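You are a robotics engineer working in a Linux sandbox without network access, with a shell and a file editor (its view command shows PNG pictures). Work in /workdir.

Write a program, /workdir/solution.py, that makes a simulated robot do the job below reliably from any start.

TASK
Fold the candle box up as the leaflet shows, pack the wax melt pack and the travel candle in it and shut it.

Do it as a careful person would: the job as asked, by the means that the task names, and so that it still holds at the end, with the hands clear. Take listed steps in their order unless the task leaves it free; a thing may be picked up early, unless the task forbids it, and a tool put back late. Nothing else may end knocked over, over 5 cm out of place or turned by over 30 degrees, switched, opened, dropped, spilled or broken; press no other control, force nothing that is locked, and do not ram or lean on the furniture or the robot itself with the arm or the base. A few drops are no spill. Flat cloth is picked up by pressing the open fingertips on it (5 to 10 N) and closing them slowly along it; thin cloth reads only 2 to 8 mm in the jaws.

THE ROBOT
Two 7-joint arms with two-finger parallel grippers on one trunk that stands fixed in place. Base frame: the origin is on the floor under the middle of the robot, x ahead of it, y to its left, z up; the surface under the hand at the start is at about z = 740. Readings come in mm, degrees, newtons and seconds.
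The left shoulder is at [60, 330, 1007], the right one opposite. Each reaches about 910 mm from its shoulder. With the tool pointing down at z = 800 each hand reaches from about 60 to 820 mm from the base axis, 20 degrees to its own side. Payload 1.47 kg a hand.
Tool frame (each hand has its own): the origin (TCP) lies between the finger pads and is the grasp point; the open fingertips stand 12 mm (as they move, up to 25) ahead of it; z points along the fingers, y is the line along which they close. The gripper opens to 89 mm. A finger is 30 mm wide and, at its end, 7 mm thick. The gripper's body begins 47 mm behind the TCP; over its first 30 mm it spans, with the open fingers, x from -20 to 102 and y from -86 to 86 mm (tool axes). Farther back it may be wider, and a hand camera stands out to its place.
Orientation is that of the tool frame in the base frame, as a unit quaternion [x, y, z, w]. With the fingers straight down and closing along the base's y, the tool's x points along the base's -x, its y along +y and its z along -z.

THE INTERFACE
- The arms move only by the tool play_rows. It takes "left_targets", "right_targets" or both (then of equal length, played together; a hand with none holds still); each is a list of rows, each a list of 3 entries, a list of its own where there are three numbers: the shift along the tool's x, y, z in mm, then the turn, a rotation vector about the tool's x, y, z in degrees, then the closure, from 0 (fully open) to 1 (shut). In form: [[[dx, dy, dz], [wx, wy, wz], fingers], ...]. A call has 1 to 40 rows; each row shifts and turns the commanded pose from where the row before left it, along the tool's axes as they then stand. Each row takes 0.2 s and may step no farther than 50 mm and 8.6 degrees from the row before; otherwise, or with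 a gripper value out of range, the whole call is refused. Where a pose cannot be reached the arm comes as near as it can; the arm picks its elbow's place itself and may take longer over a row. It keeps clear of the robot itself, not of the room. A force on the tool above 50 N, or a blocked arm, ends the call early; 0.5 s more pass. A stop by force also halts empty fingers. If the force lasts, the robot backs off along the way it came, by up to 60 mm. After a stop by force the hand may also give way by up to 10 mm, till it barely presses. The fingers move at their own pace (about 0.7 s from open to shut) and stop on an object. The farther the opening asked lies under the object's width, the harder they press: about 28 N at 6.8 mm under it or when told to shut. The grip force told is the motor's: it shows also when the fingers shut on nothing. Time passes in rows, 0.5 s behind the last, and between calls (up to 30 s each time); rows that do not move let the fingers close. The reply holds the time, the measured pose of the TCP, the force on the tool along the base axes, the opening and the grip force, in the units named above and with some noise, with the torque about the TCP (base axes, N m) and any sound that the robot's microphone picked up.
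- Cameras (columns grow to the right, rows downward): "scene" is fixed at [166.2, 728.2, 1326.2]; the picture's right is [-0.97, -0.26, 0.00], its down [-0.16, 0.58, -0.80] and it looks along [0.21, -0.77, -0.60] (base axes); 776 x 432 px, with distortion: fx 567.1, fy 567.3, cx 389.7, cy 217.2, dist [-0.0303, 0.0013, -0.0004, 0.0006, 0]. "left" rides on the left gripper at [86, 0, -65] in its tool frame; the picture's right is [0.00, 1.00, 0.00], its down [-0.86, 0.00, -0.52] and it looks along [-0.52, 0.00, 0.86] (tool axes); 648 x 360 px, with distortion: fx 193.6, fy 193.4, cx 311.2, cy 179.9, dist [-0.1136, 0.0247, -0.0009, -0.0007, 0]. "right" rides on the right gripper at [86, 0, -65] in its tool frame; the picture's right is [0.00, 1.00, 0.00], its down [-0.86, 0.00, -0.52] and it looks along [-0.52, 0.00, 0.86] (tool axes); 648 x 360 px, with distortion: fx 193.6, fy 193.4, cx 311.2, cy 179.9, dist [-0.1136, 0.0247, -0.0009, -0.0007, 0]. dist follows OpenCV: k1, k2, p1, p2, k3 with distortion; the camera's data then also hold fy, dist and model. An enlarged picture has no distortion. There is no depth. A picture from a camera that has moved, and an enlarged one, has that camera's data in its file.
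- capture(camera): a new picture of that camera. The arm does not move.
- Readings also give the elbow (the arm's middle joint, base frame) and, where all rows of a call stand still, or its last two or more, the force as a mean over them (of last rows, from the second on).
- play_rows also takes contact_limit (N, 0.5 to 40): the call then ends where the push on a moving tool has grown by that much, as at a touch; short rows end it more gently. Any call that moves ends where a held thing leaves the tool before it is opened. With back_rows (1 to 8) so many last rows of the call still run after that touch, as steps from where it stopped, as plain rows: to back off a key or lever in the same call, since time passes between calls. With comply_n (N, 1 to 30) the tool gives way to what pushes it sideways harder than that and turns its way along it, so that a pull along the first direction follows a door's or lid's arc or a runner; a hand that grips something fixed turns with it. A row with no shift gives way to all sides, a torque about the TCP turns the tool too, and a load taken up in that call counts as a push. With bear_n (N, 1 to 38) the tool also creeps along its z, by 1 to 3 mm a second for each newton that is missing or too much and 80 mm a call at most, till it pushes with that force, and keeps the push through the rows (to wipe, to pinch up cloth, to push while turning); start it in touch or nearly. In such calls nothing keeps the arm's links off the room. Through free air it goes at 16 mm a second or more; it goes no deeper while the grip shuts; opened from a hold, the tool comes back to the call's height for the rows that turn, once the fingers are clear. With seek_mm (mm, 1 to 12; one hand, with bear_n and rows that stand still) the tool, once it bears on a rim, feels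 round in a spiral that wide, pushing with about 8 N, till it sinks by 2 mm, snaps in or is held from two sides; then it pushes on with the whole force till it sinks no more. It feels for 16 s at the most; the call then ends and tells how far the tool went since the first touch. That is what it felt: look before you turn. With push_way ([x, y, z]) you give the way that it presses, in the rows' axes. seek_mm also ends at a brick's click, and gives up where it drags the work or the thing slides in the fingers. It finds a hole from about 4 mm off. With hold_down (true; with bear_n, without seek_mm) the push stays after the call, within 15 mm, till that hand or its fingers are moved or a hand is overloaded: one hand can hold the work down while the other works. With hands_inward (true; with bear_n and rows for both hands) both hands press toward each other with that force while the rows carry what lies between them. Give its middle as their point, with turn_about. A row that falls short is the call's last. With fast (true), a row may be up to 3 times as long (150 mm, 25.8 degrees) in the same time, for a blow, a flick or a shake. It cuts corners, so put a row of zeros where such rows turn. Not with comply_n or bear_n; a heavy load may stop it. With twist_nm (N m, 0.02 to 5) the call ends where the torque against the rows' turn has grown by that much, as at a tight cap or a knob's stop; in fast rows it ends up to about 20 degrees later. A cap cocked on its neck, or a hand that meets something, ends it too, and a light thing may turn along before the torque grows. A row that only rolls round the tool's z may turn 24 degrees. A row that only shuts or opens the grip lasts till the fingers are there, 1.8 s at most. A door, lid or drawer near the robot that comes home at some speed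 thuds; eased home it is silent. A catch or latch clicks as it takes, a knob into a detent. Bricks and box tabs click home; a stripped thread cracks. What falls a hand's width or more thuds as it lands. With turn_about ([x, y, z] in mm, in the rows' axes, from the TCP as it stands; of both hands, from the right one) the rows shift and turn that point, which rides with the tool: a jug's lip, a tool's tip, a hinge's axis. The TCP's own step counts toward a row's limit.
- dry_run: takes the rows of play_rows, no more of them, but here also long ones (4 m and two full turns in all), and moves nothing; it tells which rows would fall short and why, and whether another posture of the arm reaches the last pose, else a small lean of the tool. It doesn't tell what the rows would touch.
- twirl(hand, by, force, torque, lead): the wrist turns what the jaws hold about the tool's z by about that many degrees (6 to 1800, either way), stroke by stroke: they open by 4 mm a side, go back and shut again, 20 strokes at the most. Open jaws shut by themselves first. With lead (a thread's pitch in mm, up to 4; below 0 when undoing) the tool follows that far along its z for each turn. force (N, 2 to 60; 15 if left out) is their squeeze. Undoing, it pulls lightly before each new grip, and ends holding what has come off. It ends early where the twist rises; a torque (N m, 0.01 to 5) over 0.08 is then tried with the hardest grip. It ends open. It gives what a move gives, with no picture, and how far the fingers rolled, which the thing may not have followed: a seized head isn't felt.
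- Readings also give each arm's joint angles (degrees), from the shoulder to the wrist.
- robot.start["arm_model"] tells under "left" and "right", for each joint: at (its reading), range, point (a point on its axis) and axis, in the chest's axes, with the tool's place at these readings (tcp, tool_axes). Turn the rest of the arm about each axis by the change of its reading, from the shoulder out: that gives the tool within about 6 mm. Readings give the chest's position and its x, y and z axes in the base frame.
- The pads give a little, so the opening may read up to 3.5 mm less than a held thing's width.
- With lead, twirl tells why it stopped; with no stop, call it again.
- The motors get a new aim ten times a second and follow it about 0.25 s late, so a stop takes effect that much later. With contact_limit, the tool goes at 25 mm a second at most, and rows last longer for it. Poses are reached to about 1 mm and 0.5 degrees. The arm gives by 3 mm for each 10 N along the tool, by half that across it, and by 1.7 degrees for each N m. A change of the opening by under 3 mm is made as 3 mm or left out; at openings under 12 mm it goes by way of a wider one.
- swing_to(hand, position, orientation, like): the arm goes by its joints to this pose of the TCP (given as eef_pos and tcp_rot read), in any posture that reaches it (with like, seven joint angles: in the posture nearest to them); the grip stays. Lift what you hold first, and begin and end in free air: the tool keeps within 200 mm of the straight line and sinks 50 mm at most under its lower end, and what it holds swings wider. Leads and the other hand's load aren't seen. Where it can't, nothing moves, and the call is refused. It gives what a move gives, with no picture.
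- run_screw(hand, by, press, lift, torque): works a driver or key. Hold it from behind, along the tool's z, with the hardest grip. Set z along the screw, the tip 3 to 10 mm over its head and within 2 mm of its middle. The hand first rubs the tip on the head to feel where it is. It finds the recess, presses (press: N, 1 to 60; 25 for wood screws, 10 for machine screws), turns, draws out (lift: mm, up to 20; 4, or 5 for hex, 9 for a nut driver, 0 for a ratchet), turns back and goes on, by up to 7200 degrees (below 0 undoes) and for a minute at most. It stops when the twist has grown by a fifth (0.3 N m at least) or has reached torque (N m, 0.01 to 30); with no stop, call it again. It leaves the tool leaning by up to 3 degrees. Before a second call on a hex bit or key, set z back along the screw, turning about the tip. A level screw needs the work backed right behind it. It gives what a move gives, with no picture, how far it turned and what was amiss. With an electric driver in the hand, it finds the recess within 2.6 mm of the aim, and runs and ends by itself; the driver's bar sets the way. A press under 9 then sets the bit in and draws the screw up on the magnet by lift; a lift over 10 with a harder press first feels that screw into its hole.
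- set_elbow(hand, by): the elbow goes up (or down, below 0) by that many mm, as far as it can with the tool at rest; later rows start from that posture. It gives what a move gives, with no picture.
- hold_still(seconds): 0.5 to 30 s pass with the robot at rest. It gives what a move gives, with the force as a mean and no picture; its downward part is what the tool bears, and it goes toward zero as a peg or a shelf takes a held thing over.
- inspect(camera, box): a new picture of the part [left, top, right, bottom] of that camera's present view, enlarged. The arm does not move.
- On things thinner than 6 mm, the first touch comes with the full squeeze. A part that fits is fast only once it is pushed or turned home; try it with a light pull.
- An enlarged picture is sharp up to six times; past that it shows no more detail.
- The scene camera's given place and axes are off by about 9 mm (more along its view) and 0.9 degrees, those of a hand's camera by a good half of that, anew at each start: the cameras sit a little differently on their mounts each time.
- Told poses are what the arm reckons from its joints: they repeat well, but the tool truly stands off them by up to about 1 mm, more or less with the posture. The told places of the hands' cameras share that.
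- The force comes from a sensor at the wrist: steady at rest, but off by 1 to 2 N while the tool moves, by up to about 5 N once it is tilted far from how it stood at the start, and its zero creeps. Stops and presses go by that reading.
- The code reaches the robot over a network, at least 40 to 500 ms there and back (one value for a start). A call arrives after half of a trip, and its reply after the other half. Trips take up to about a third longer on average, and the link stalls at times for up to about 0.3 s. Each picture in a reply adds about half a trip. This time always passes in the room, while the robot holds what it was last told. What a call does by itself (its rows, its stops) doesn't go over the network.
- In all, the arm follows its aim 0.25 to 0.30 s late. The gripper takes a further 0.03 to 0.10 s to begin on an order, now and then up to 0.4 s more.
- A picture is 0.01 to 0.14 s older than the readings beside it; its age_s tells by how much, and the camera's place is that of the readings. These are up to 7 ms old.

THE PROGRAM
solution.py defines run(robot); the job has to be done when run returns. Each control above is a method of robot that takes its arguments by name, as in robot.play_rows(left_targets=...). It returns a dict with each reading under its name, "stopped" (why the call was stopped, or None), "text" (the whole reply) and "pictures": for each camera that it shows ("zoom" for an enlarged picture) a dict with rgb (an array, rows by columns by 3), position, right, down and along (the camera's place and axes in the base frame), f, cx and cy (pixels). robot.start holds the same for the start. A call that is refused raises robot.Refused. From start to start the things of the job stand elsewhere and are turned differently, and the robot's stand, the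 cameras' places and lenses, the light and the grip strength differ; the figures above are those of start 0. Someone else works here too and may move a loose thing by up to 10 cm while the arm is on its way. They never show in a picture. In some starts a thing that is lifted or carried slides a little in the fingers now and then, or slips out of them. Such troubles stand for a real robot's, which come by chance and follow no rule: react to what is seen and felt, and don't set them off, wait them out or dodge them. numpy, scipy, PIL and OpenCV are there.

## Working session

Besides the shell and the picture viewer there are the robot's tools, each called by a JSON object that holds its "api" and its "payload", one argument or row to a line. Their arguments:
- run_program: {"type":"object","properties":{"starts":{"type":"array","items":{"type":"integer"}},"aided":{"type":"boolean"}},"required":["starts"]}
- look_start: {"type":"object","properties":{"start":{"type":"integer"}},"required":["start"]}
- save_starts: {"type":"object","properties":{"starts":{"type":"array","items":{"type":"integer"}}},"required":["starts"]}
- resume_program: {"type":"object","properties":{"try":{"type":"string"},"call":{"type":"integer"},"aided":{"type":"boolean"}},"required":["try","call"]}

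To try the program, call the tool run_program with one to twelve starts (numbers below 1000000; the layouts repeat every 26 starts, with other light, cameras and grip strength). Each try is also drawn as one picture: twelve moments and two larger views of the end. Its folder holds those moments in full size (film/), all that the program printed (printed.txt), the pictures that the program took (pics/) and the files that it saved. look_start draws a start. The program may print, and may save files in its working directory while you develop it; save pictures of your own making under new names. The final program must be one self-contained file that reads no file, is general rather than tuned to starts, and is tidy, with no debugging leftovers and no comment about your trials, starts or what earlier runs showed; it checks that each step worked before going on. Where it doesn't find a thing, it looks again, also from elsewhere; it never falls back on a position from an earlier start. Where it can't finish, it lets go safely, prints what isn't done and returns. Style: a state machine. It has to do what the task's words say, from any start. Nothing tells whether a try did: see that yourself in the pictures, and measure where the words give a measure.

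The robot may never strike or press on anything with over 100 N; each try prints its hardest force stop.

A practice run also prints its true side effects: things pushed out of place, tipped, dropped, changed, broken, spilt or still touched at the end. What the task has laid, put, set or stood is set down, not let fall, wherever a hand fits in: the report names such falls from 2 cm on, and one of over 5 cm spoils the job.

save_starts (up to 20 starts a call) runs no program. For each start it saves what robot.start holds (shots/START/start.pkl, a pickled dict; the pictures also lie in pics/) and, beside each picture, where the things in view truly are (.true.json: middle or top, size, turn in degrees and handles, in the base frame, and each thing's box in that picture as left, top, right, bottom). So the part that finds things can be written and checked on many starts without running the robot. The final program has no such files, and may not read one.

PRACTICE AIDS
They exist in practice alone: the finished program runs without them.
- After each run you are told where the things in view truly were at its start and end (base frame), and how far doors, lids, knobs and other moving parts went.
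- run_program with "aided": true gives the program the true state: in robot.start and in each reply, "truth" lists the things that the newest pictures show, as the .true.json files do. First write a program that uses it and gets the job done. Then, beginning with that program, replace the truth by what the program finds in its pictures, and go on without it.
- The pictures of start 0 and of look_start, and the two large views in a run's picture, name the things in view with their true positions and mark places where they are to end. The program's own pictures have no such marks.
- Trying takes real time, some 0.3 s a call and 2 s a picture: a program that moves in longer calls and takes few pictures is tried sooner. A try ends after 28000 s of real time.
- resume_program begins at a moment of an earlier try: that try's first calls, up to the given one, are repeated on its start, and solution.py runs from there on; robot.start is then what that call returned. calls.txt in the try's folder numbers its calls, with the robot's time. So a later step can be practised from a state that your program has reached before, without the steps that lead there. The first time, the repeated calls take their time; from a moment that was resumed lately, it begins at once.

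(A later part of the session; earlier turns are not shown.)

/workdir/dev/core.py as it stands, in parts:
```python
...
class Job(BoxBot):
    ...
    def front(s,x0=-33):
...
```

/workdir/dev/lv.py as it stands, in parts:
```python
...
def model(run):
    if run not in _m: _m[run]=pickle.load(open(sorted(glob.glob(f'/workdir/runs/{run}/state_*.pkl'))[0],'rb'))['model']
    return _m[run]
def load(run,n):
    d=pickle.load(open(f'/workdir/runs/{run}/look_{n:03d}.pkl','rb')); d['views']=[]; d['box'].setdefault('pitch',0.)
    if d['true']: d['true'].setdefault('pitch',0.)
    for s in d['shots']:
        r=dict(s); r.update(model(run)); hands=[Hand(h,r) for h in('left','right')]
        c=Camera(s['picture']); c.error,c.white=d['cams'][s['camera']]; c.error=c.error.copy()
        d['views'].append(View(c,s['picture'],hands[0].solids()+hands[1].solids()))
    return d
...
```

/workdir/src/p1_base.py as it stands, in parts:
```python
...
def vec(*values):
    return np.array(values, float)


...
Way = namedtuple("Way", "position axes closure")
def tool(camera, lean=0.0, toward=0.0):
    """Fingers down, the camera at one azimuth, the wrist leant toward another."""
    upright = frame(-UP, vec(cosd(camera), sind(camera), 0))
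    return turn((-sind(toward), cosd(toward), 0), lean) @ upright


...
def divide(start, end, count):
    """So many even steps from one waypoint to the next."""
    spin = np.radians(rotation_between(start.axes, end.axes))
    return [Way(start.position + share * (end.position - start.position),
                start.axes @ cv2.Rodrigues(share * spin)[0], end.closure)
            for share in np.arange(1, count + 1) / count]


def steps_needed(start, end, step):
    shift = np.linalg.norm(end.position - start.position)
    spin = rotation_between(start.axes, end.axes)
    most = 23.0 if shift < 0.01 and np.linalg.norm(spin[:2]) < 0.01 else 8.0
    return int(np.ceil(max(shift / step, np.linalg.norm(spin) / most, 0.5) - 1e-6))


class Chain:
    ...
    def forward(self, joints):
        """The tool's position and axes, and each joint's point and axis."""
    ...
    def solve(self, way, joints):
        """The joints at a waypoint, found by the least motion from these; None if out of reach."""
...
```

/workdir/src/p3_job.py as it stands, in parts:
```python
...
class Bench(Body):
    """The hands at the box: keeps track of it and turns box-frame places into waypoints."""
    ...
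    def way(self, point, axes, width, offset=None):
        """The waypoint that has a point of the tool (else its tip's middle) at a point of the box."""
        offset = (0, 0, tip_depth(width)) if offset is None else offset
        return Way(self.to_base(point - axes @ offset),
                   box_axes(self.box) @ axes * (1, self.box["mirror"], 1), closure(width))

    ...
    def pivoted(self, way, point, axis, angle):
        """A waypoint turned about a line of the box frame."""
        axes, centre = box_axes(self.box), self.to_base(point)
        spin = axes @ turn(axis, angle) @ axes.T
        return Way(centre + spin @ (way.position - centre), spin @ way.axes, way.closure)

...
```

{"api": "run_program", "payload": {
  "starts": [0,2,5,20],
  "aided": true
}}

```text
start 0: the program ran to its end; ended at 342 s after 176 calls; force stops 1, the hardest at 50 N; side effects: none; picture: runs/055_start0/film.png
truly, at the start (base frame, mm): candle box middle [325.0, 135.0, 741.0], turned -172.0 degrees; wax melt pack middle [508.0, -74.0, 752.0], turned -130.0 degrees; candle box inside top [325.0, 134.0, 743.0], turned -172.0 degrees; travel candle middle [535.0, 172.0, 754.0], turned -81.0 degrees; candle box left lid wing middle [426.0, -17.0, 741.0], turned to 0.0 degrees (shut 90.0, open 0.0); candle box left back ear middle [424.0, 65.0, 741.0], turned to 0.0 degrees (shut 90.0, open 0.0); candle box lid middle [347.0, -25.0, 741.0], turned to -0.0 degrees (shut 90.0, open 0.0); candle box lid flap middle [358.0, -99.0, 741.0], turned to 0.0 degrees (shut 90.0, open 0.0); box leaflet middle [688.0, 72.0, 873.0], turned -91.0 degrees; candle box back wall middle [337.0, 52.0, 741.0], turned to -0.0 degrees (shut 90.0, open 0.0); candle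 box left side middle [413.0, 148.0, 741.0], turned to -0.0 degrees (shut 90.0, open 0.0); candle box right lid wing middle [270.0, -39.0, 741.0], turned to 0.0 degrees (shut 90.0, open 0.0); candle box left front ear middle [401.0, 232.0, 741.0], turned to -0.0 degrees (shut 90.0, open 0.0); candle box right back ear middle [249.0, 41.0, 741.0], turned to 0.0 degrees (shut 90.0, open 0.0); candle box wall top middle [310.0, 241.0, 741.0], turned to 0.0 degrees (shut 90.0, open 0.0); candle box inner wall middle [307.0, 263.0, 741.0], turned to 0.0 degrees (shut 90.0, open 0.0)
truly, at the end (base frame, mm): candle box middle [339.0, 123.0, 742.0], turned -177.0 degrees; wax melt pack middle [508.0, -74.0, 752.0], turned -130.0 degrees; candle box inside top [339.0, 121.0, 743.0], turned -177.0 degrees; travel candle middle [535.0, 172.0, 754.0], turned -81.0 degrees; candle box inner wall middle [333.0, 224.0, 773.0], turned to 68.0 degrees (shut 90.0, open 0.0); candle box wall top middle [333.0, 228.0, 753.0], turned to 27.0 degrees (shut 90.0, open 0.0); candle box right front ear middle [284.0, 183.0, 767.0], turned to 83.3 degrees (shut 90.0, open 0.0); candle box front wall middle [334.0, 206.0, 746.0], turned to 13.3 degrees (shut 90.0, open 0.0); candle box left front ear middle [389.0, 199.0, 766.0], turned to 59.3 degrees (shut 90.0, open 0.0); candle box right back ear middle [290.0, 56.0, 766.0], turned to 81.9 degrees (shut 90.0, open 0.0); candle box left back ear middle [396.0, 63.0, 767.0], turned to 82.8 degrees (shut 90.0, open 0.0); candle box back wall middle [344.0, 39.0, 742.0], turned to -0.1 degrees (shut 90.0, open 0.0); candle box right side middle [265.0, 119.0, 760.0], turned to 74.0 degrees (shut 90.0, open 0.0); candle box lid middle [349.0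, -39.0, 742.0], turned to 0.1 degrees (shut 90.0, open 0.0); candle box left side middle [414.0, 128.0, 760.0], turned to 72.8 degrees (shut 90.0, open 0.0); candle box right lid wing middle [270.0, -46.0, 742.0], turned to 1.3 degrees (shut 90.0, open 0.0)
truly, parts that move: candle box left lid wing turns from 90 (shut) to 0 (open) degrees: 0 at the start, 0 to 1.5 on the way, 1.4 at the end; candle box left back ear turns from 90 (shut) to 0 (open) degrees: 0 at the start, -0.1 to 142.4 on the way, 82.8 at the end; candle box lid turns from 90 (shut) to 0 (open) degrees: -0 at the start, -0 to 11 on the way, 0.1 at the end; candle box lid flap turns from 90 (shut) to 0 (open) degrees: 0 at the start, 0 to 0 on the way, 0 at the end; candle box back wall turns from 90 (shut) to 0 (open) degrees: -0 at the start, -0.5 to 9.6 on the way, -0.1 at the end; candle box left side turns from 90 (shut) to 0 (open) degrees: -0 at the start, -0.1 to 128.6 on the way, 72.8 at the end; candle box right lid wing turns from 90 (shut) to 0 (open) degrees: 0 at the start, 0 to 2.7 on the way, 1.3 at the end; candle box left front ear turns from 90 (shut) to 0 (open) degrees: -0 at the start, -0.1 to 141.9 on the way, 59.3 at the end
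fold_front_wall: stopped in row 3 (left hand): the force on the tool passed its limit at 50 N (the readings are from after the stop); the commanded pose is now the measured one.
fold_front_wall: a pose was out of reach.
Not done: fold front wall and the steps after it.

start 2: the program ran to its end; ended at 89 s after 54 calls; force stops 0; side effects: pressed on wallx- with the arm or base; picture: runs/055_start2/film.png
truly, at the start (base frame, mm): candle box middle [404.0, 38.0, 742.0], turned 15.0 degrees; wax melt pack middle [552.0, -231.0, 752.0], turned 91.0 degrees; candle box inside top [404.0, 40.0, 743.0], turned 15.0 degrees; travel candle middle [553.0, 74.0, 754.0], turned -53.0 degrees; candle box right lid wing middle [437.0, 218.0, 743.0], turned to -0.0 degrees (shut 90.0, open 0.0); candle box right back ear middle [468.0, 141.0, 742.0], turned to -0.0 degrees (shut 90.0, open 0.0); candle box lid middle [362.0, 195.0, 743.0], turned to 0.2 degrees (shut 90.0, open 0.0); candle box back wall middle [382.0, 119.0, 742.0], turned to 0.4 degrees (shut 90.0, open 0.0); yellow t-shirt middle [390.0, 336.0, 768.0], its own corners (two of the hem, then the upper outer ends) [[327.0, 354.0, 742.0], [356.0, 267.0, 741.0], [386.0, 240.0, 741.0], [346.0, 418.0, 741.0]], the middle of its top edge [490.0, 315.0, 742.0], 21% lying open; candle box right side middle [490.0, 61.0, 742.0], turned to -0.0 degrees (shut 90.0, open 0.0); candle box lid flap middle [343.0, 266.0, 744.0], turned to -0.0 degrees (shut 90.0, open 0.0); candle box left front ear middle [341.0, -67.0, 742.0], turned to 0.1 degrees (shut 90.0, open 0.0); candle box inner wall middle [438.0, -87.0, 742.0], turned to 0.0 degrees (shut 90.0, open 0.0); candle box wall top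 middle [432.0, -65.0, 742.0], turned to 0.0 degrees (shut 90.0, open 0.0); candle box front wall middle [426.0, -43.0, 742.0], turned to 0.1 degrees (shut 90.0, open 0.0); candle box left lid wing middle [285.0, 177.0, 743.0], turned to -0.0 degrees (shut 90.0, open 0.0)
truly, at the end (base frame, mm): candle box middle [406.0, 36.0, 743.0], turned 16.0 degrees; wax melt pack middle [552.0, -231.0, 752.0], turned 91.0 degrees; candle box inside top [406.0, 38.0, 745.0], turned 16.0 degrees; travel candle middle [553.0, 74.0, 754.0], turned -53.0 degrees; candle box left front ear middle [359.0, -67.0, 760.0], turned to 0.1 degrees (shut 90.0, open 0.0); candle box left side middle [335.0, 15.0, 762.0], turned to 74.0 degrees (shut 90.0, open 0.0); candle box front wall middle [430.0, -44.0, 742.0], turned to 0.7 degrees (shut 90.0, open 0.0); candle box wall top middle [436.0, -66.0, 742.0], turned to 0.0 degrees (shut 90.0, open 0.0); candle box inner wall middle [443.0, -88.0, 742.0], turned to 0.0 degrees (shut 90.0, open 0.0); candle box left back ear middle [311.0, 94.0, 763.0], turned to -0.5 degrees (shut 90.0, open 0.0); candle box right side middle [491.0, 61.0, 744.0], turned to 1.2 degrees (shut 90.0, open 0.0); candle box right back ear middle [468.0, 141.0, 746.0], turned to 0.0 degrees (shut 90.0, open 0.0); candle box back wall middle [383.0, 116.0, 746.0], turned to 3.1 degrees (shut 90.0, open 0.0); candle box right front ear middle [515.0, -20.0, 743.0], turned to 1.2 degrees (shut 90.0, open 0.0); candle box right lid wing middle [436.0, 216.0, 755.0], turned to 0.0 degrees (shut 90.0, open 0.0); candle box lid middle [361.0, 191.0, 755.0], turned to 3.0 degrees (shut 90.0, open 0.0)
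truly, parts that move: candle box right lid wing turns from 90 (shut) to 0 (open) degrees: -0 at the start, -0 to -0 on the way, 0 at the end; candle box right back ear turns from 90 (shut) to 0 (open) degrees: -0 at the start, -0 to -0 on the way, 0 at the end; candle box lid turns from 90 (shut) to 0 (open) degrees: 0.2 at the start, 0.2 to 5.2 on the way, 3 at the end; candle box back wall turns from 90 (shut) to 0 (open) degrees: 0.4 at the start, 0.4 to 9.6 on the way, 3.1 at the end; candle box right side turns from 90 (shut) to 0 (open) degrees: -0 at the start, -0 to 6.8 on the way, 1.2 at the end; candle box lid flap turns from 90 (shut) to 0 (open) degrees: -0 at the start, -0 to -0 on the way, -0 at the end; candle box left front ear turns from 90 (shut) to 0 (open) degrees: 0.1 at the start, 0.1 to 0.6 on the way, 0.1 at the end; candle box inner wall turns from 90 (shut) to 0 (open) degrees: 0 at the start, 0 to 0 on the way, 0 at the end
crease_far_side: a pose was out of reach.
The right hand could not draw back fully: stopped in row 3 (right hand): the arm was blocked; the commanded pose is now the measured one.
crease_far_side: a pose was out of reach.
The right hand could not draw back fully: stopped in row 4 (right hand): the arm was blocked (upper arm on something outside); the commanded pose is now the measured one.
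Not done: crease far side and the steps after it.

start 5: the program ran to its end; ended at 350 s after 180 calls; force stops 0; side effects: none; picture: runs/055_start5/film.png
truly, at the start (base frame, mm): candle box middle [420.0, 140.0, 742.0], turned -152.0 degrees; wax melt pack middle [593.0, -189.0, 752.0], turned -172.0 degrees; candle box inside top [421.0, 138.0, 744.0], turned -152.0 degrees; travel candle middle [591.0, 170.0, 754.0], turned -70.0 degrees; candle box right lid wing middle [429.0, -43.0, 742.0], turned to 0.0 degrees (shut 90.0, open 0.0); towel middle [419.0, -311.0, 759.0], its own corners [[326.0, -314.0, 741.0], [409.0, -355.0, 741.0], [543.0, -332.0, 741.0], [490.0, -306.0, 772.0]], 20% lying open; candle box lid flap middle [532.0, -68.0, 742.0], turned to -0.0 degrees (shut 90.0, open 0.0); candle box front wall middle [380.0, 213.0, 743.0], turned to 0.2 degrees (shut 90.0, open 0.0); candle box wall top middle [369.0, 233.0, 743.0], turned to 0.0 degrees (shut 90.0, open 0.0); candle box inner wall middle [358.0, 253.0, 743.0], turned to 0.0 degrees (shut 90.0, open 0.0); candle box left front ear middle [457.0, 256.0, 743.0], turned to -0.0 degrees (shut 90.0, open 0.0); candle box left side middle [498.0, 182.0, 742.0], turned to -0.0 degrees (shut 90.0, open 0.0); candle box lid middle [497.0, -3.0, 742.0], turned to 0.2 degrees (shut 90.0, open 0.0); yellow t-shirt middle [390.0, 386.0, 768.0], its own corners (two of the hem, then the upper outer ends) [[327.0, 404.0, 742.0], [356.0, 317.0, 742.0], [386.0, 291.0, 741.0], [346.0, 468.0, 741.0]], the middle of its top edge [490.0, 365.0, 742.0], 20% lying open; candle box right front ear middle [302.0, 172.0, 743.0], turned to -0.0 degrees (shut 90.0, open 0.0);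 candle box right back ear middle [382.0, 25.0, 742.0], turned to 0.3 degrees (shut 90.0, open 0.0)
truly, at the end (base frame, mm): candle box middle [388.0, 124.0, 742.0], turned -173.0 degrees; wax melt pack middle [593.0, -189.0, 752.0], turned -172.0 degrees; candle box inside top [388.0, 123.0, 743.0], turned -173.0 degrees; travel candle middle [591.0, 170.0, 754.0], turned -70.0 degrees; candle box inner wall middle [376.0, 223.0, 775.0], turned to 64.9 degrees (shut 90.0, open 0.0); candle box wall top middle [376.0, 228.0, 755.0], turned to 31.0 degrees (shut 90.0, open 0.0); candle box right front ear middle [330.0, 182.0, 767.0], turned to 83.0 degrees (shut 90.0, open 0.0); candle box front wall middle [378.0, 207.0, 747.0], turned to 16.0 degrees (shut 90.0, open 0.0); candle box left front ear middle [434.0, 203.0, 766.0], turned to 59.5 degrees (shut 90.0, open 0.0); candle box left back ear middle [449.0, 68.0, 767.0], turned to 82.3 degrees (shut 90.0, open 0.0); yellow t-shirt middle [398.0, 363.0, 765.0], its own corners (two of the hem, then the upper outer ends) [[331.0, 401.0, 742.0], [351.0, 307.0, 742.0], [441.0, 224.0, 741.0], [358.0, 465.0, 741.0]], the middle of its top edge [496.0, 355.0, 742.0], 23% lying open; candle box right back ear middle [343.0, 54.0, 766.0], turned to 80.6 degrees (shut 90.0, open 0.0); candle box back wall middle [398.0, 41.0, 742.0], turned to -0.2 degrees (shut 90.0, open 0.0); candle box right side middle [314.0, 116.0, 760.0], turned to 74.2 degrees (shut 90.0, open 0.0); candle box lid middle [407.0, -37.0, 742.0], turned to 0.1 degrees (shut 90.0, open 0.0); candle box left side middle [462.0, 133.0, 760.0], turned to 73.0 degrees (shut 90.0, open 0.0)
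truly, parts that move: candle box right lid wing turns from 90 (shut) to 0 (open) degrees: 0 at the start, 0 to 2.7 on the way, 1.3 at the end; candle box lid flap turns from 90 (shut) to 0 (open) degrees: -0 at the start, -0 to -0 on the way, 0 at the end; candle box front wall turns from 90 (shut) to 0 (open) degrees: 0.2 at the start, -9.2 to 91.7 on the way, 16 at the end; candle box wall top turns from 90 (shut) to 0 (open) degrees: 0 at the start, -0.2 to 60.8 on the way, 31 at the end; candle box inner wall turns from 90 (shut) to 0 (open) degrees: 0 at the start, 0 to 121.6 on the way, 64.9 at the end; candle box left front ear turns from 90 (shut) to 0 (open) degrees: -0 at the start, -0.5 to 141.8 on the way, 59.5 at the end; candle box left side turns from 90 (shut) to 0 (open) degrees: -0 at the start, -0 to 129.5 on the way, 73 at the end; candle box lid turns from 90 (shut) to 0 (open) degrees: 0.2 at the start, -0.1 to 10.6 on the way, 0.1 at the end
fold_front_wall: a pose was out of reach.
fold_front_wall: a pose was out of reach.
Not done: fold front wall and the steps after it.

start 20: the program ran to its end; ended at 94 s after 55 calls; force stops 0; side effects: none; picture: runs/055_start20/film.png
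truly, at the start (base frame, mm): candle box middle [422.0, 12.0, 741.0], turned 5.0 degrees; wax melt pack middle [611.0, -189.0, 752.0], turned -74.0 degrees; candle box inside top [422.0, 14.0, 743.0], turned 5.0 degrees; travel candle middle [589.0, 127.0, 754.0], turned -82.0 degrees; candle box inner wall middle [434.0, -117.0, 741.0], turned to 0.0 degrees (shut 90.0, open 0.0); candle box wall top middle [432.0, -94.0, 741.0], turned to -0.0 degrees (shut 90.0, open 0.0); candle box front wall middle [430.0, -72.0, 741.0], turned to -0.0 degrees (shut 90.0, open 0.0); candle box lid middle [407.0, 173.0, 741.0], turned to 0.0 degrees (shut 90.0, open 0.0); candle box back wall middle [414.0, 95.0, 741.0], turned to -0.0 degrees (shut 90.0, open 0.0); candle box right front ear middle [518.0, -64.0, 741.0], turned to -0.0 degrees (shut 90.0, open 0.0); candle box right lid wing middle [485.0, 183.0, 741.0], turned to 0.0 degrees (shut 90.0, open 0.0); candle box left front ear middle [342.0, -81.0, 741.0], turned to -0.0 degrees (shut 90.0, open 0.0); candle box right back ear middle [502.0, 103.0, 741.0], turned to 0.0 degrees (shut 90.0, open 0.0); towel middle [469.0, -311.0, 759.0], its own corners [[376.0, -314.0, 741.0], [459.0, -355.0, 741.0], [593.0, -332.0, 741.0], [540.0, -306.0, 772.0]], 20% lying open; candle box lid flap middle [400.0, 247.0, 741.0], turned to 0.0 degrees (shut 90.0, open 0.0); candle box left lid wing middle [328.0, 169.0, 741.0], turned to 0.0 degrees (shut 90.0, open 0.0)
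truly, at the end (base frame, mm): candle box middle [425.0, 11.0, 742.0], turned 5.0 degrees; wax melt pack middle [611.0, -189.0, 752.0], turned -74.0 degrees; candle box inside top [425.0, 13.0, 743.0], turned 5.0 degrees; travel candle middle [589.0, 127.0, 754.0], turned -82.0 degrees; candle box left front ear middle [359.0, -80.0, 760.0], turned to 0.0 degrees (shut 90.0, open 0.0); candle box inner wall middle [437.0, -117.0, 742.0], turned to -0.0 degrees (shut 90.0, open 0.0); candle box wall top middle [435.0, -95.0, 742.0], turned to -0.0 degrees (shut 90.0, open 0.0); candle box left side middle [351.0, 5.0, 760.0], turned to 72.8 degrees (shut 90.0, open 0.0); candle box front wall middle [433.0, -72.0, 742.0], turned to 0.7 degrees (shut 90.0, open 0.0); candle box right side middle [514.0, 20.0, 742.0], turned to 1.2 degrees (shut 90.0, open 0.0); candle box left back ear middle [343.0, 87.0, 760.0], turned to 0.2 degrees (shut 90.0, open 0.0); candle box right front ear middle [521.0, -65.0, 742.0], turned to -0.0 degrees (shut 90.0, open 0.0); candle box right back ear middle [506.0, 102.0, 742.0], turned to -0.0 degrees (shut 90.0, open 0.0); candle box back wall middle [418.0, 95.0, 742.0], turned to 0.0 degrees (shut 90.0, open 0.0); towel middle [469.0, -311.0, 759.0], its own corners [[376.0, -314.0, 741.0], [459.0, -355.0, 741.0], [593.0, -332.0, 741.0], [540.0, -306.0, 772.0]], 20% lying open; candle box right lid wing middle [489.0, 183.0, 742.0], turned to -0.0 degrees (shut 90.0, open 0.0)
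truly, parts that move: candle box inner wall turns from 90 (shut) to 0 (open) degrees: 0 at the start, 0 to 0 on the way, -0 at the end; candle box wall top turns from 90 (shut) to 0 (open) degrees: -0 at the start, -0 to -0 on the way, -0 at the end; candle box front wall turns from 90 (shut) to 0 (open) degrees: -0 at the start, -0 to 4 on the way, 0.7 at the end; candle box lid turns from 90 (shut) to 0 (open) degrees: 0 at the start, 0 to 1.1 on the way, -0 at the end; candle box back wall turns from 90 (shut) to 0 (open) degrees: -0 at the start, -0 to 9.5 on the way, 0 at the end; candle box right front ear turns from 90 (shut) to 0 (open) degrees: -0 at the start, -0 to -0 on the way, -0 at the end; candle box right lid wing turns from 90 (shut) to 0 (open) degrees: 0 at the start, 0 to 0 on the way, -0 at the end; candle box left front ear turns from 90 (shut) to 0 (open) degrees: -0 at the start, -0 to 0.2 on the way, 0 at the end
crease_far_side: a pose was out of reach.
The right hand could not draw back fully: stopped in row 2 (right hand): the arm was blocked; the commanded pose is now the measured one.
crease_far_side: stopped in row 1 (right hand): the arm was blocked (forearm on something outside); the commanded pose is now the measured one.
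The right hand could not draw back fully: stopped in row 2 (right hand): the arm was blocked (forearm on something outside); the commanded pose is now the measured one.
Not done: crease far side and the steps after it.
```

```bash
cd /workdir; for s in 0 5; do awk '/== fold_front_wall/,0' runs/055_start$s/log.txt | cut -c1-260 | head -44; echo; done; for s in 2 20; do awk '/== fold_near_side/,0' runs/055_start$s/log.txt | cut -c1-300 | head -28; echo; done
```

```text
== fold_front_wall #115 t239 real473
#116 t242 L1140 FK 
 loc19 0.96 [-1.6 0.3 -0.3] 
#119 t245 L1142 K box[2 0 1 0 0] 
#120 t246 L1143 K w2.8 RS=90 
 loc20 0.88 [-2.2 1.4 -0 ] 
#123 t248 L1151 K w2.8 RS=69 box[6 0 34 0 21] 
#124 t249 L1153 F w2.8 box[6 0 34 0 21] 
#125 t251 L1154 F w2.8 box[6 0 34 0 21] 
#126 t253 L1155 FK F[-0 3.4 0.3]@[20 -144 6] K[0.3 -2.1 -0.7]@[70 11 9] w3.1 RS=90 IW=7 WT=8 FW=13 
#127 t254 L1157 K F[0.2 3.7 0.2]@[20 -144 6] K[-3 -5.1 -17 ]@[69 11 9] w3.1 
#128 t258 L1159 F F[0.5 1.6 -0.1]@[-34 -74 62] K[-1.8 -3.4 -16.2]@[68 10 9] w3.1 WT=7 LFE=88 FW=86 RFE=89 
#129 t264 L1160 F F[-2.5 2.6 -5.9]@[-33 -37 48] K[-1.6 -3.5 -15.8]@[68 10 9] w3.1 IW=54 WT=32 LFE=97 FW=91 RFE=103 
#130 t268 L1165 F F[-5.7 3.7 -28.4]@[-37 -25 27] K[-0.9 -3 -15.5]@[68 10 9] w3.1 IW=98 LFE=93 WT=23 LS=79 
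#131 t271 L1168 F F[-3.1 -12.6 -15.5]@[-37 -38 18] K[4.7 4.1 -8.6]@[67 7 8] w3.1 LFE=89 IW=109 WT=38 FW=89 LS=83 RFE=89 box[-2 -5 0 1 0] 
#132 t272 L1170 F F[1.5 -7.4 -8.7]@[-37 -43 9] K[4.1 4.2 -8.9]@[67 7 8] w3.1 IW=114 WT=50 LS=86 box[-2 -6 0 1 0] 
#133 t275 L1171 Fbear F[-3.4 -10.7 -0.8]@[-32 -56 6] K[3.8 10.3 -7.3]@[69 3 8] w3.6 IW=121 WT=58 FW=91 box[1 -11 1 3 0] 
#134 t276 L1172 Fbear F[-0.5 -1.7 -1.6]@[-33 -55 4] K[0.7 3.7 -0.5]@[70 1 9] w3.1 IW=119 WT=54 LS=87 box[2 -13 1 3 0] stopped in row 3 (left hand): the force on the tool passed its limit at 50 N (the readings are from after the stop); the commanded
FAILED stopped in row 3 (left hand): the force on the tool passed its limit at 50 N (the readings are from after the stop); the commanded pose is now the measured one
#135 t277 L876 F F[-0.4 -2.1 -1.5]@[-33 -55 3] K[0.5 3.6 -0.4]@[70 1 9] w3.1 box[2 -13 1 3 0] 
#136 t279 L877 F K[0.4 1.4 -0.7]@[69 3 8] w3.1 IW=80 LFE=83 WT=33 FW=63 LS=81 RFE=88 box[1 -10 1 2 0] 
#137 t281 L878 F w2.8 IW=69 FW=52 WT=29 LS=76 box[1 -10 1 2 0] 
#138 t282 L876 K K[-0.3 1.6 -2.2]@[70 2 9] RS=77 RFE=83 box[-1 -11 0 2 0] 
#139 t284 L877 K RS=74 box[-4 -9 1 2 0] 
#140 t285 L878 K box[-4 -9 1 2 0] 
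== check_front_wall #140 t285 real634
#141 t287 L1191 FK box[-4 -9 1 2 0] 
 loc21 0.93 [-1.2 0.7 0.1] front 50/52 inner 69/69
== fold_front_wall #143 t287 real639
#144 t290 L1140 FK 
 loc22 0.92 [-1.1 0.4 0 ] 
#147 t293 L1142 K 
#148 t295 L1143 K w2.8 RS=90 RFE=87 
 loc23 0.85 [-1.4 0.3 -0 ] 
#151 t296 L1157 K K[-5 -3.6 -17.9]@[69 12 9] w2.8 
#152 t299 L1163 F K[-3.8 -1.3 -17 ]@[69 12 9] w2.8 IW=72 FW=45 
#153 t304 L1164 F F[-0.4 2.2 -4.4]@[-33 -34 37] K[-2.5 -0.7 -14.8]@[68 12 9] w2.8 LFE=138 IW=86 LS=92 WT=34 FW=56 
#154 t308 L1165 F K[-1.2 1 -12.4]@[68 12 9] w2.8 LFE=83 IW=69 LS=76 FW=52 WT=29 
#155 t311 L1168 F K[0.1 2.2 -10.3]@[68 12 8] w2.8 FW=35 RFE=85 
#156 t313 L1170 F K[-1.2 1.7 -12.9]@[68 11 8] w2.8 FW=29 IW=78 
#157 t316 L1171 Fbear F[0.3 -0.8 -1.4]@[-34 -83 4] K[-0.3 1 -11.2]@[68 11 8] w2.8 LFE=38 IW=69 FW=2 WT=27 
#158 t318 L1172 Fbear F[-11.7 6.1 -31.7]@[-34 -83 3] K[0.6 1.6 -10.6]@[68 11 8] w2.8 FW=-0 LS=74 
#159 t321 L1172 Fbear F[-0.8 -6.7 -37 ]@[-34 -83 3] K[0.5 1.4 -10.2]@[68 11 8] w2.8 
#160 t322 L1172 Fbear F[1.3 -2.2 -36.2]@[-34 -83 3] K[0.4 1.4 -10.3]@[68 11 8] w2.8 

== fold_front_wall #112 t225 real918
#113 t229 L1140 Fswing box[1 0 3 -1 2] 
#114 t232 L1140 FK box[1 0 3 -1 2] 
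 loc19 0.85 [-0.6 2.1 -0.2] 
#117 t234 L1142 K box[1 -2 3 0 2] 
#118 t236 L1143 K w2.8 RS=90 FW=-3 box[0 -2 2 0 1] 
 loc20 0.74 [-1.1 4.4 -0.3] 
#121 t238 L1151 K w2.8 RS=69 box[5 -4 36 0 21] 
#122 t239 L1153 F w2.8 box[5 -4 36 0 21] 
#123 t241 L1154 F w2.8 box[5 -4 36 0 21] 
#124 t243 L1155 FK F[-0.5 2.8 0.4]@[20 -144 6] K[-0.2 -1.9 -1.1]@[70 9 10] w3.1 RS=89 IW=6 WT=7 FW=13 box[0 -2 3 -1 2] 
#125 t244 L1157 K F[-0.2 1.3 1.2]@[20 -144 6] K[-3.7 -3.5 -13.4]@[69 8 7] w3.1 FW=16 box[0 -2 1 -1 0] 
#126 t248 L1159 F F[-1 1.5 0.1]@[-33 -74 62] K[-1.7 -2.2 -10.5]@[68 8 7] w3.1 LFE=89 FW=88 RFE=89 box[-1 -2 1 -1 0] 
#127 t254 L1160 F F[-1.3 3.4 -4.8]@[-33 -37 50] K[-1 -1.8 -10.1]@[68 8 7] w3.1 IW=47 WT=36 LFE=98 FW=92 RFE=109 box[-2 -2 0 -1 0] 
#128 t258 L1165 F F[-3.1 3.6 -19 ]@[-36 -26 28] K[-0.5 -1.6 -9.5]@[68 8 7] w3.1 IW=95 LFE=93 WT=24 LS=79 RFE=104 box[-2 -2 0 -1 0] 
#129 t261 L1168 F F[-2.9 -9.4 -11.8]@[-35 -38 19] K[2.4 2.9 -6.7]@[68 6 7] w3.1 LFE=89 IW=107 WT=36 FW=88 LS=83 RFE=89 box[-2 -6 0 0 0] 
#130 t262 L1170 F F[-1.4 -7.3 -10.5]@[-36 -41 13] K[2.2 2.5 -6.8]@[68 6 7] w3.1 IW=112 WT=46 LS=85 box[-2 -6 0 0 0] 
#131 t265 L1171 Fbear F[-3.5 -10 -2.2]@[-32 -56 7] K[2.3 7.8 -5.7]@[69 2 7] w3.1 IW=122 WT=57 FW=91 LS=87 box[0 -12 0 2 0] 
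#132 t268 L1172 Fbear F[-11.2 -3.1 -31.9]@[-34 -56 3] K[3.6 8.4 -4 ]@[69 2 7] w3.1 IW=119 WT=60 box[0 -12 0 2 0] 
#133 t270 L1172 Fbear F[2.7 -3.7 -33.6]@[-34 -56 3] K[2.7 7.3 -5 ]@[69 2 7] w3.1 box[0 -12 0 2 0] 
#134 t272 L1172 Fbear F[-1.6 -3.4 -33.2]@[-34 -56 3] K[2.5 7.4 -5.6]@[69 2 7] w3.1 box[1 -12 0 2 0] 
#135 t273 L1172 Fbear F[1.2 -3.9 -32 ]@[-34 -56 3] K[2.5 7.4 -5.2]@[69 2 7] w3.1 box[1 -12 0 2 0] 
#136 t277 L1173 K F[0.9 -3.9 -31.9]@[-34 -56 3] box[1 -12 0 2 0] 
#137 t278 L1177 K F[1.2 -3.8 -31.6]@[-34 -44 3] box[1 0 0 2 0] right hand out of reach, approached as far as the arm can: row 5 (row 5: the arm would meet the other arm; short by 15.0 mm and 7.
FAILED a pose was out of reach
#138 t280 L876 F F[0.9 -3.5 -32.3]@[-34 -44 3] box[1 0 0 2 0] 
#139 t281 L877 F LS=77 LFE=83 IW=69 FW=52 WT=34 RFE=83 RS=74 box[9 -37 1 6 0] 
#140 t283 L878 F box[9 -37 1 6 0] 
#141 t284 L876 K box[9 -37 1 6 0] 
#142 t285 L877 K box[9 -37 1 6 0] 
#143 t286 L878 K box[9 -37 1 6 0] 
== check_front_wall #143 t286 real1226
#144 t288 L1191 FK box[9 -37 1 6 0] 
 loc21 0.91 [-0.6 1.9 -0.2] front 52/52 inner 69/69
== fold_front_wall #146 t288 real1232
#147 t291 L1140 FK box[1 -2 1 0 0] 
 loc22 0.87 [0.1 1.3 -0.2] 
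#150 t294 L1142 K rq[6 26 44 136 -18 14 146] box[0 -2 1 0 0] 
#151 t295 L1143 K w2.8 rq[6 26 44 136 -18 14 145] RS=90 RFE=87 
 loc23 0.88 [-0.7 1.2 -0.1] 
#154 t296 L1157 K K[-4 -4.6 -17.4]@[69 11 9] w2.8 rq[6 27 45 135 -20 14 147] box[0 -2 0 0 0] 
#155 t298 L1163 F K[-4.8 -3.7 -19 ]@[69 11 9] w3.1 box[0 -2 0 0 0] 
#156 t303 L1164 F K[-3.6 -3.4 -17.9]@[68 11 9] w2.8 box[0 -3 0 0 0] 
#157 t307 L1165 F K[-3.2 -3.1 -17.7]@[68 10 9] w2.8 box[-1 -3 0 0 0] 

== fold_near_side #25 t32 real143
#26 t33 L1068 K box[3 -3 6 1 3] 
#27 t40 L1068 Fswing box[3 -3 6 1 3] 
#28 t40 L1068 KF rq[108 -14 -47 151 -66 35 -170] box[3 -3 6 1 3] 
 loc6 0.83 [-0.8 0.2 -0 ] near 10/12
#31 t42 L1070 K box[1 0 3 0 2] 
#32 t45 L1070 Kbear K[-6.1 -9.1 -29.5]@[-33 9 2] BW=5 LID=4 
 loc7 0.75 [-0.8 -0.5 -0 ] 
#35 t47 L1071 F K[-5.6 -8.1 -28.8]@[-33 11 2] rq[109 13 -53 148 -84 9 -145] 
#36 t53 L1072 F F[-2.8 0.8 -3.7]@[42 1 30] K[-3.2 -5.6 -28.2]@[-35 10 3] rq[98 16 -49 143 -68 6 -167] LS=125 LBE=-5 box[-2 -1 0 0 0] 
#37 t63 L1073 wait F[-2 1.1 -3.9]@[41 1 30] K[-2.8 -4.8 -27.8]@[-36 9 3] box[-2 -1 0 0 0] 
#38 t66 L1074 F K[-3.6 -6.6 -30.6]@[-36 9 2] rq[102 10 -50 146 -75 10 -159] LS=74 LBE=-0 box[-2 -1 0 0 0] 
#39 t66 L1075 F K[-3.9 -6.2 -30.3]@[-36 9 2] box[-2 -1 0 0 0] 
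#40 t68 L1076 KF rq[107 -8 -51 150 -68 27 -171] BW=3 box[0 -1 2 0 1] 
 loc8 0.86 [-0.1 0.3 -0.1] near 76/74
== crease_far_side #42 t68 real265
#43 t72 L1020 F rq[102 -37 -56 163 -86 46 -174] box[0 -1 2 0 1] right hand out of reach, approached as far as the arm can: row 3 (row 3: joint 7 at its end (1 is at the shoulder); short by 10.0 ; the right forearm leant on something, up to 258 N; stopped in row 4 (right hand): the arm was blocked (f
FAILED a pose was out of reach
#44 t73 L876 K box[0 -1 2 0 1] 
#45 t75 L877 K box[0 -1 2 0 1] 
#46 t76 L878 K box[0 -1 2 0 1] 
#47 t77 L876 F rq[102 -37 -56 164 -87 46 -174] box[0 -1 2 0 1] 
#48 t79 L877 F rq[108 -40 -58 162 -86 52 -174] box[0 -1 2 0 1] right hand out of reach, approached as far as the arm can: row 2 (row 2: joint 7 at its end (1 is at the shoulder); short by 4.0 m; the right forearm leant on something, up to 27 N; stopped in row 3 (right hand): the arm was blocked; the
== crease_far_side #48 t79 real277
#49 t82 L1020 F rq[112 -44 -61 162 -88 58 -174] box[0 -1 2 0 1] right hand out of reach, approached as far as the arm can: row 1 (row 1: joint 7 at its end (1 is at the shoulder); short by 24.0 ; the right forearm leant on something, up to 129 N; stopped in row 2 (right hand): the arm was blocked (f
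FAILED a pose was out of reach
#50 t83 L876 K box[0 -1 2 0 1] 
#51 t84 L877 K box[0 -1 2 0 1] 

== fold_near_side #26 t37 real67
#27 t38 L1068 K 
#28 t45 L1068 Fswing 
#29 t47 L1068 KF rq[67 -9 -6 150 -53 32 -171] 
 loc6 0.95 [0.9 0.6 0.5] near 12/11
#32 t49 L1070 K 
#33 t52 L1070 Kbear K[-7.5 -6.9 -29.8]@[-34 7 3] box[-3 -2 0 -1 0] 
 loc7 0.91 [1 0.7 0.3] 
#36 t54 L1071 F K[-7.4 -6.6 -29.9]@[-33 8 3] 
#37 t61 L1072 F F[-2.3 1.3 -3.4]@[41 1 30] K[-4 -4.8 -29.3]@[-35 7 3] LS=124 box[-4 -3 0 -1 0] 
#38 t70 L1073 wait F[-1.7 0.7 -3.1]@[41 1 30] K[-3 -4.4 -28.6]@[-35 7 3] box[-4 -3 0 -1 0] 
#39 t73 L1074 F K[-2.9 -4.1 -28.6]@[-35 7 3] LS=73 box[-4 -3 0 -1 0] 
#40 t74 L1075 F K[-2.7 -4.3 -28.4]@[-35 7 3] box[-4 -3 0 -1 0] 
#41 t76 L1076 KF rq[61 -4 -4 148 -57 28 -169] box[-2 -1 1 -1 0] 
 loc8 0.93 [1.2 0.8 0.1] near 75/73
== crease_far_side #43 t76 real130
#44 t78 L1020 F rq[62 -27 -25 168 -72 28 -175] right hand out of reach, approached as far as the arm can: row 4 (row 4: joint 7 at its end (1 is at the shoulder); short by 5.0 m; the right forearm leant on something, up to 59 N; stopped in row 4 (right hand): the arm was blocked (forearm on somethin
FAILED a pose was out of reach
#45 t79 L876 K the right forearm leant on something, up to 12 N
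#46 t81 L877 K the right forearm leant on something, up to 5 N
#47 t82 L878 K the right forearm leant on something, up to 4 N
#48 t84 L876 F rq[62 -27 -24 168 -72 28 -175] the right forearm leant on something, up to 5 N
#49 t86 L877 F rq[64 -24 -25 166 -71 28 -174] the right forearm leant on something, up to 56 N; stopped in row 2 (right hand): the arm was blocked; the commanded pose is now the measured one
== crease_far_side #49 t86 real140
#50 t87 L1020 F rq[64 -26 -26 168 -72 29 -175] the right forearm leant on something, up to 39 N; stopped in row 1 (right hand): the arm was blocked (forearm on something outside); the commanded pose is now the measured one
FAILED stopped in row 1 (right hand): the arm was blocked (forearm on something outside); the commanded pose is now the measured one
#51 t88 L876 K the right forearm leant on something, up to 13 N
#52 t90 L877 K the right forearm leant on something, up to 11 N
```

```bash
cd /workdir
cat > dev/clear.py <<'E'
"capsule model of the arms"
import numpy as np
def spheres(ch,q,width=0):
    p,R,P,A=ch.forward(q); S=[]
    def cap(a,b,r,tag):
        for t in np.linspace(0,1,max(2,int(np.linalg.norm(b-a)/15))): S.append((*(a+t*(b-a)),r,tag))
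    cap(P[1],P[2],50,0); cap(P[2],P[3],50,0)
    d=A[4]*np.sign(A[4]@(P[5]-P[3])); e=P[5]-d*(d@(P[5]-P[3]))
    cap(P[3],e,48,1); cap(e,P[5],42,1)
    top=p-R[:,2]*((p-P[5])@R[:,2]); cap(P[5],top,45,2); cap(top,p-R[:,2]*150,40,2)
    def blk(lo,hi,r,tag):
        ax=[np.linspace(l+r,h-r,max(1,int((h-l-2*r)/12)+2)) if h-l>2*r else [(l+h)/2] for l,h in zip(lo,hi)]
        for x in ax[0]:
            for y in ax[1]:
                for z in ax[2]: S.append((*(p+R@(x,y,z)),r,tag))
    blk((-22,-50,-150),(32,50,-47),20,3); blk((-55,-18,-120),(-25,18,-80),14,4); blk((40,-16,-98),(109,16,-66),16,5); blk((-14,-52-width/3,-52),(14,52+width/3,-30),11,6); blk((-13,-13-width/2,-25),(13,13+width/2,24),12,7)
    return np.array(S)
NAMES='upper fore wrist body plug cam knuckle finger'.split()
def gap(a,b):
    D=np.linalg.norm(a[:,None,:3]-b[None,:,:3],axis=2)-a[:,None,3]-b[None,:,3]; i,j=np.unravel_index(D.argmin(),D.shape)
    return D[i,j],NAMES[int(a[i,4])],NAMES[int(b[j,4])]
E
cat > /tmp/t.py <<'E'
import sys; sys.path.insert(0,'/workdir/dev')
from lv import *
from clear import *
def bench(run,n):
    d=load(run,n); r=dict(d['shots'][-1]); r.update(model(run))
    class R: start=r
    b=Bench(R); b.box=d['true']; b.front,b.rear=b.hands[::b.box['mirror']]; return b
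def follow(h,q,ways):
    here=Way(*h.chain.forward(q)[:2],0); out=[]
    for w in ways:
        for r in divide(here,w,steps_needed(here,w,45)): q=h.chain.solve(r,q); out.append(q)
        here=w
    return out
b=bench('055_start5',20); F,K=b.front,b.rear
print(F.chain.forward(F.joints)[2], F.joints,K.joints)
qf=follow(F,F.joints,[b.way((-33,-56,3),tool(180),0)])[-1]
qk=follow(K,K.joints,[b.way((69,2,85),tool(90,18,90),26)])[-1]
for q in follow(K,qk,[b.way((70,-52,110),tool(90,33,0),0),b.way((52,-72,45),tool(90,33,0),0)]): print(q,gap(spheres(F.chain,qf),spheres(K.chain,q)))
b=bench('054_start19',11); F,K=b.front,b.rear
for a in (30,36,39,42):
    q=follow(K,K.joints,[b.pivoted(K.aim,(-69,0,1.3),-Y,a)])[-1]; print(a,gap(spheres(F.chain,F.joints),spheres(K.chain,q)))
for run,n in (('054_start19',24),):
    b=bench(run,n); print(b.front.joints)
for run,q in (('055_start2',[102,-37,-56,163,-86,46,-174]),('055_start20',[62,-27,-25,168,-72,28,-175])):
    b=bench(run,6); _,_,P,A=b.right.chain.forward(vec(*q)); st=pickle.load(open(sorted(glob.glob(f'/workdir/runs/{run}/state_*.pkl'))[-1],'rb'))
    print(P[3],A[3],-P[3,1]+85*abs(A[3,1])+55,st['room'],spheres(b.right.chain,vec(*q))[:,1].min(), spheres(b.right.chain,vec(*q))[:,0].min())
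print(b.right.chain.low,b.right.chain.high,b.left.chain.low)
E
python /tmp/t.py
```

```text
[[  60.   329.9 1007. ]
 [  60.   329.9 1007. ]
 [ -16.   376.4 1286.1]
 [  34.8  379.8 1299.4]
 [ 304.8  347.3 1077.2]
 [ 304.8  347.3 1077.2]
 [ 374.6  327.7  977.7]] [ 31.5 -17.7 -34.  157.5  31.3  41.6 -24.2] [-75.  -24.7 129.1 135.6  69.5  30.   86. ]
[-51.7 -13.8 108.2 137.   35.5  26.7 117.7] (np.float64(37.18686492319105), 'wrist', 'plug')
[-44.9 -19.8 104.8 136.2  30.5  25.2 126.3] (np.float64(32.18536995685356), 'wrist', 'plug')
[-40.4 -28.  102.9 134.3  28.2  26.  132.9] (np.float64(29.984838450825933), 'wrist', 'body')
[-37.5 -36.6 102.1 131.7  26.3  28.1 138.8] (np.float64(26.271521358442683), 'wrist', 'body')
[-35.8 -45.1 101.8 128.4  24.2  31.2 144.2] (np.float64(28.075189507323685), 'wrist', 'body')
[-42.7 -47.2 109.1 126.3  26.2  27.6 144.4] (np.float64(33.237968486590844), 'plug', 'knuckle')
[-49.1 -50.1 115.7 123.5  28.2  24.5 144.4] (np.float64(21.123404385337032), 'plug', 'knuckle')
30 (np.float64(-0.23753847262295835), 'fore', 'wrist')
36 (np.float64(-12.542316627908278), 'fore', 'wrist')
39 (np.float64(-15.713219869000525), 'fore', 'wrist')
42 (np.float64(-17.561133251051018), 'fore', 'wrist')
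[-14.7  14.9  45.4 143.1 -22.7  27.8  49.6]
[ 134.2 -470.5 1258.6] [-0.7  0.5  0.5] 570.6733341422103 564.0 -502.54193940122474 59.900000000000006
[  37.  -420.7 1289.8] [-0.6  0.8  0.2] 540.1084749263466 516.0 -447.65317720156855 -2.3991755444386627
[-175. -116. -175.   -3. -175.  -95. -175.] [175. 118. 175. 181. 175. 178. 175.] [-175. -116. -175.   -3. -175.  -95. -175.]
```

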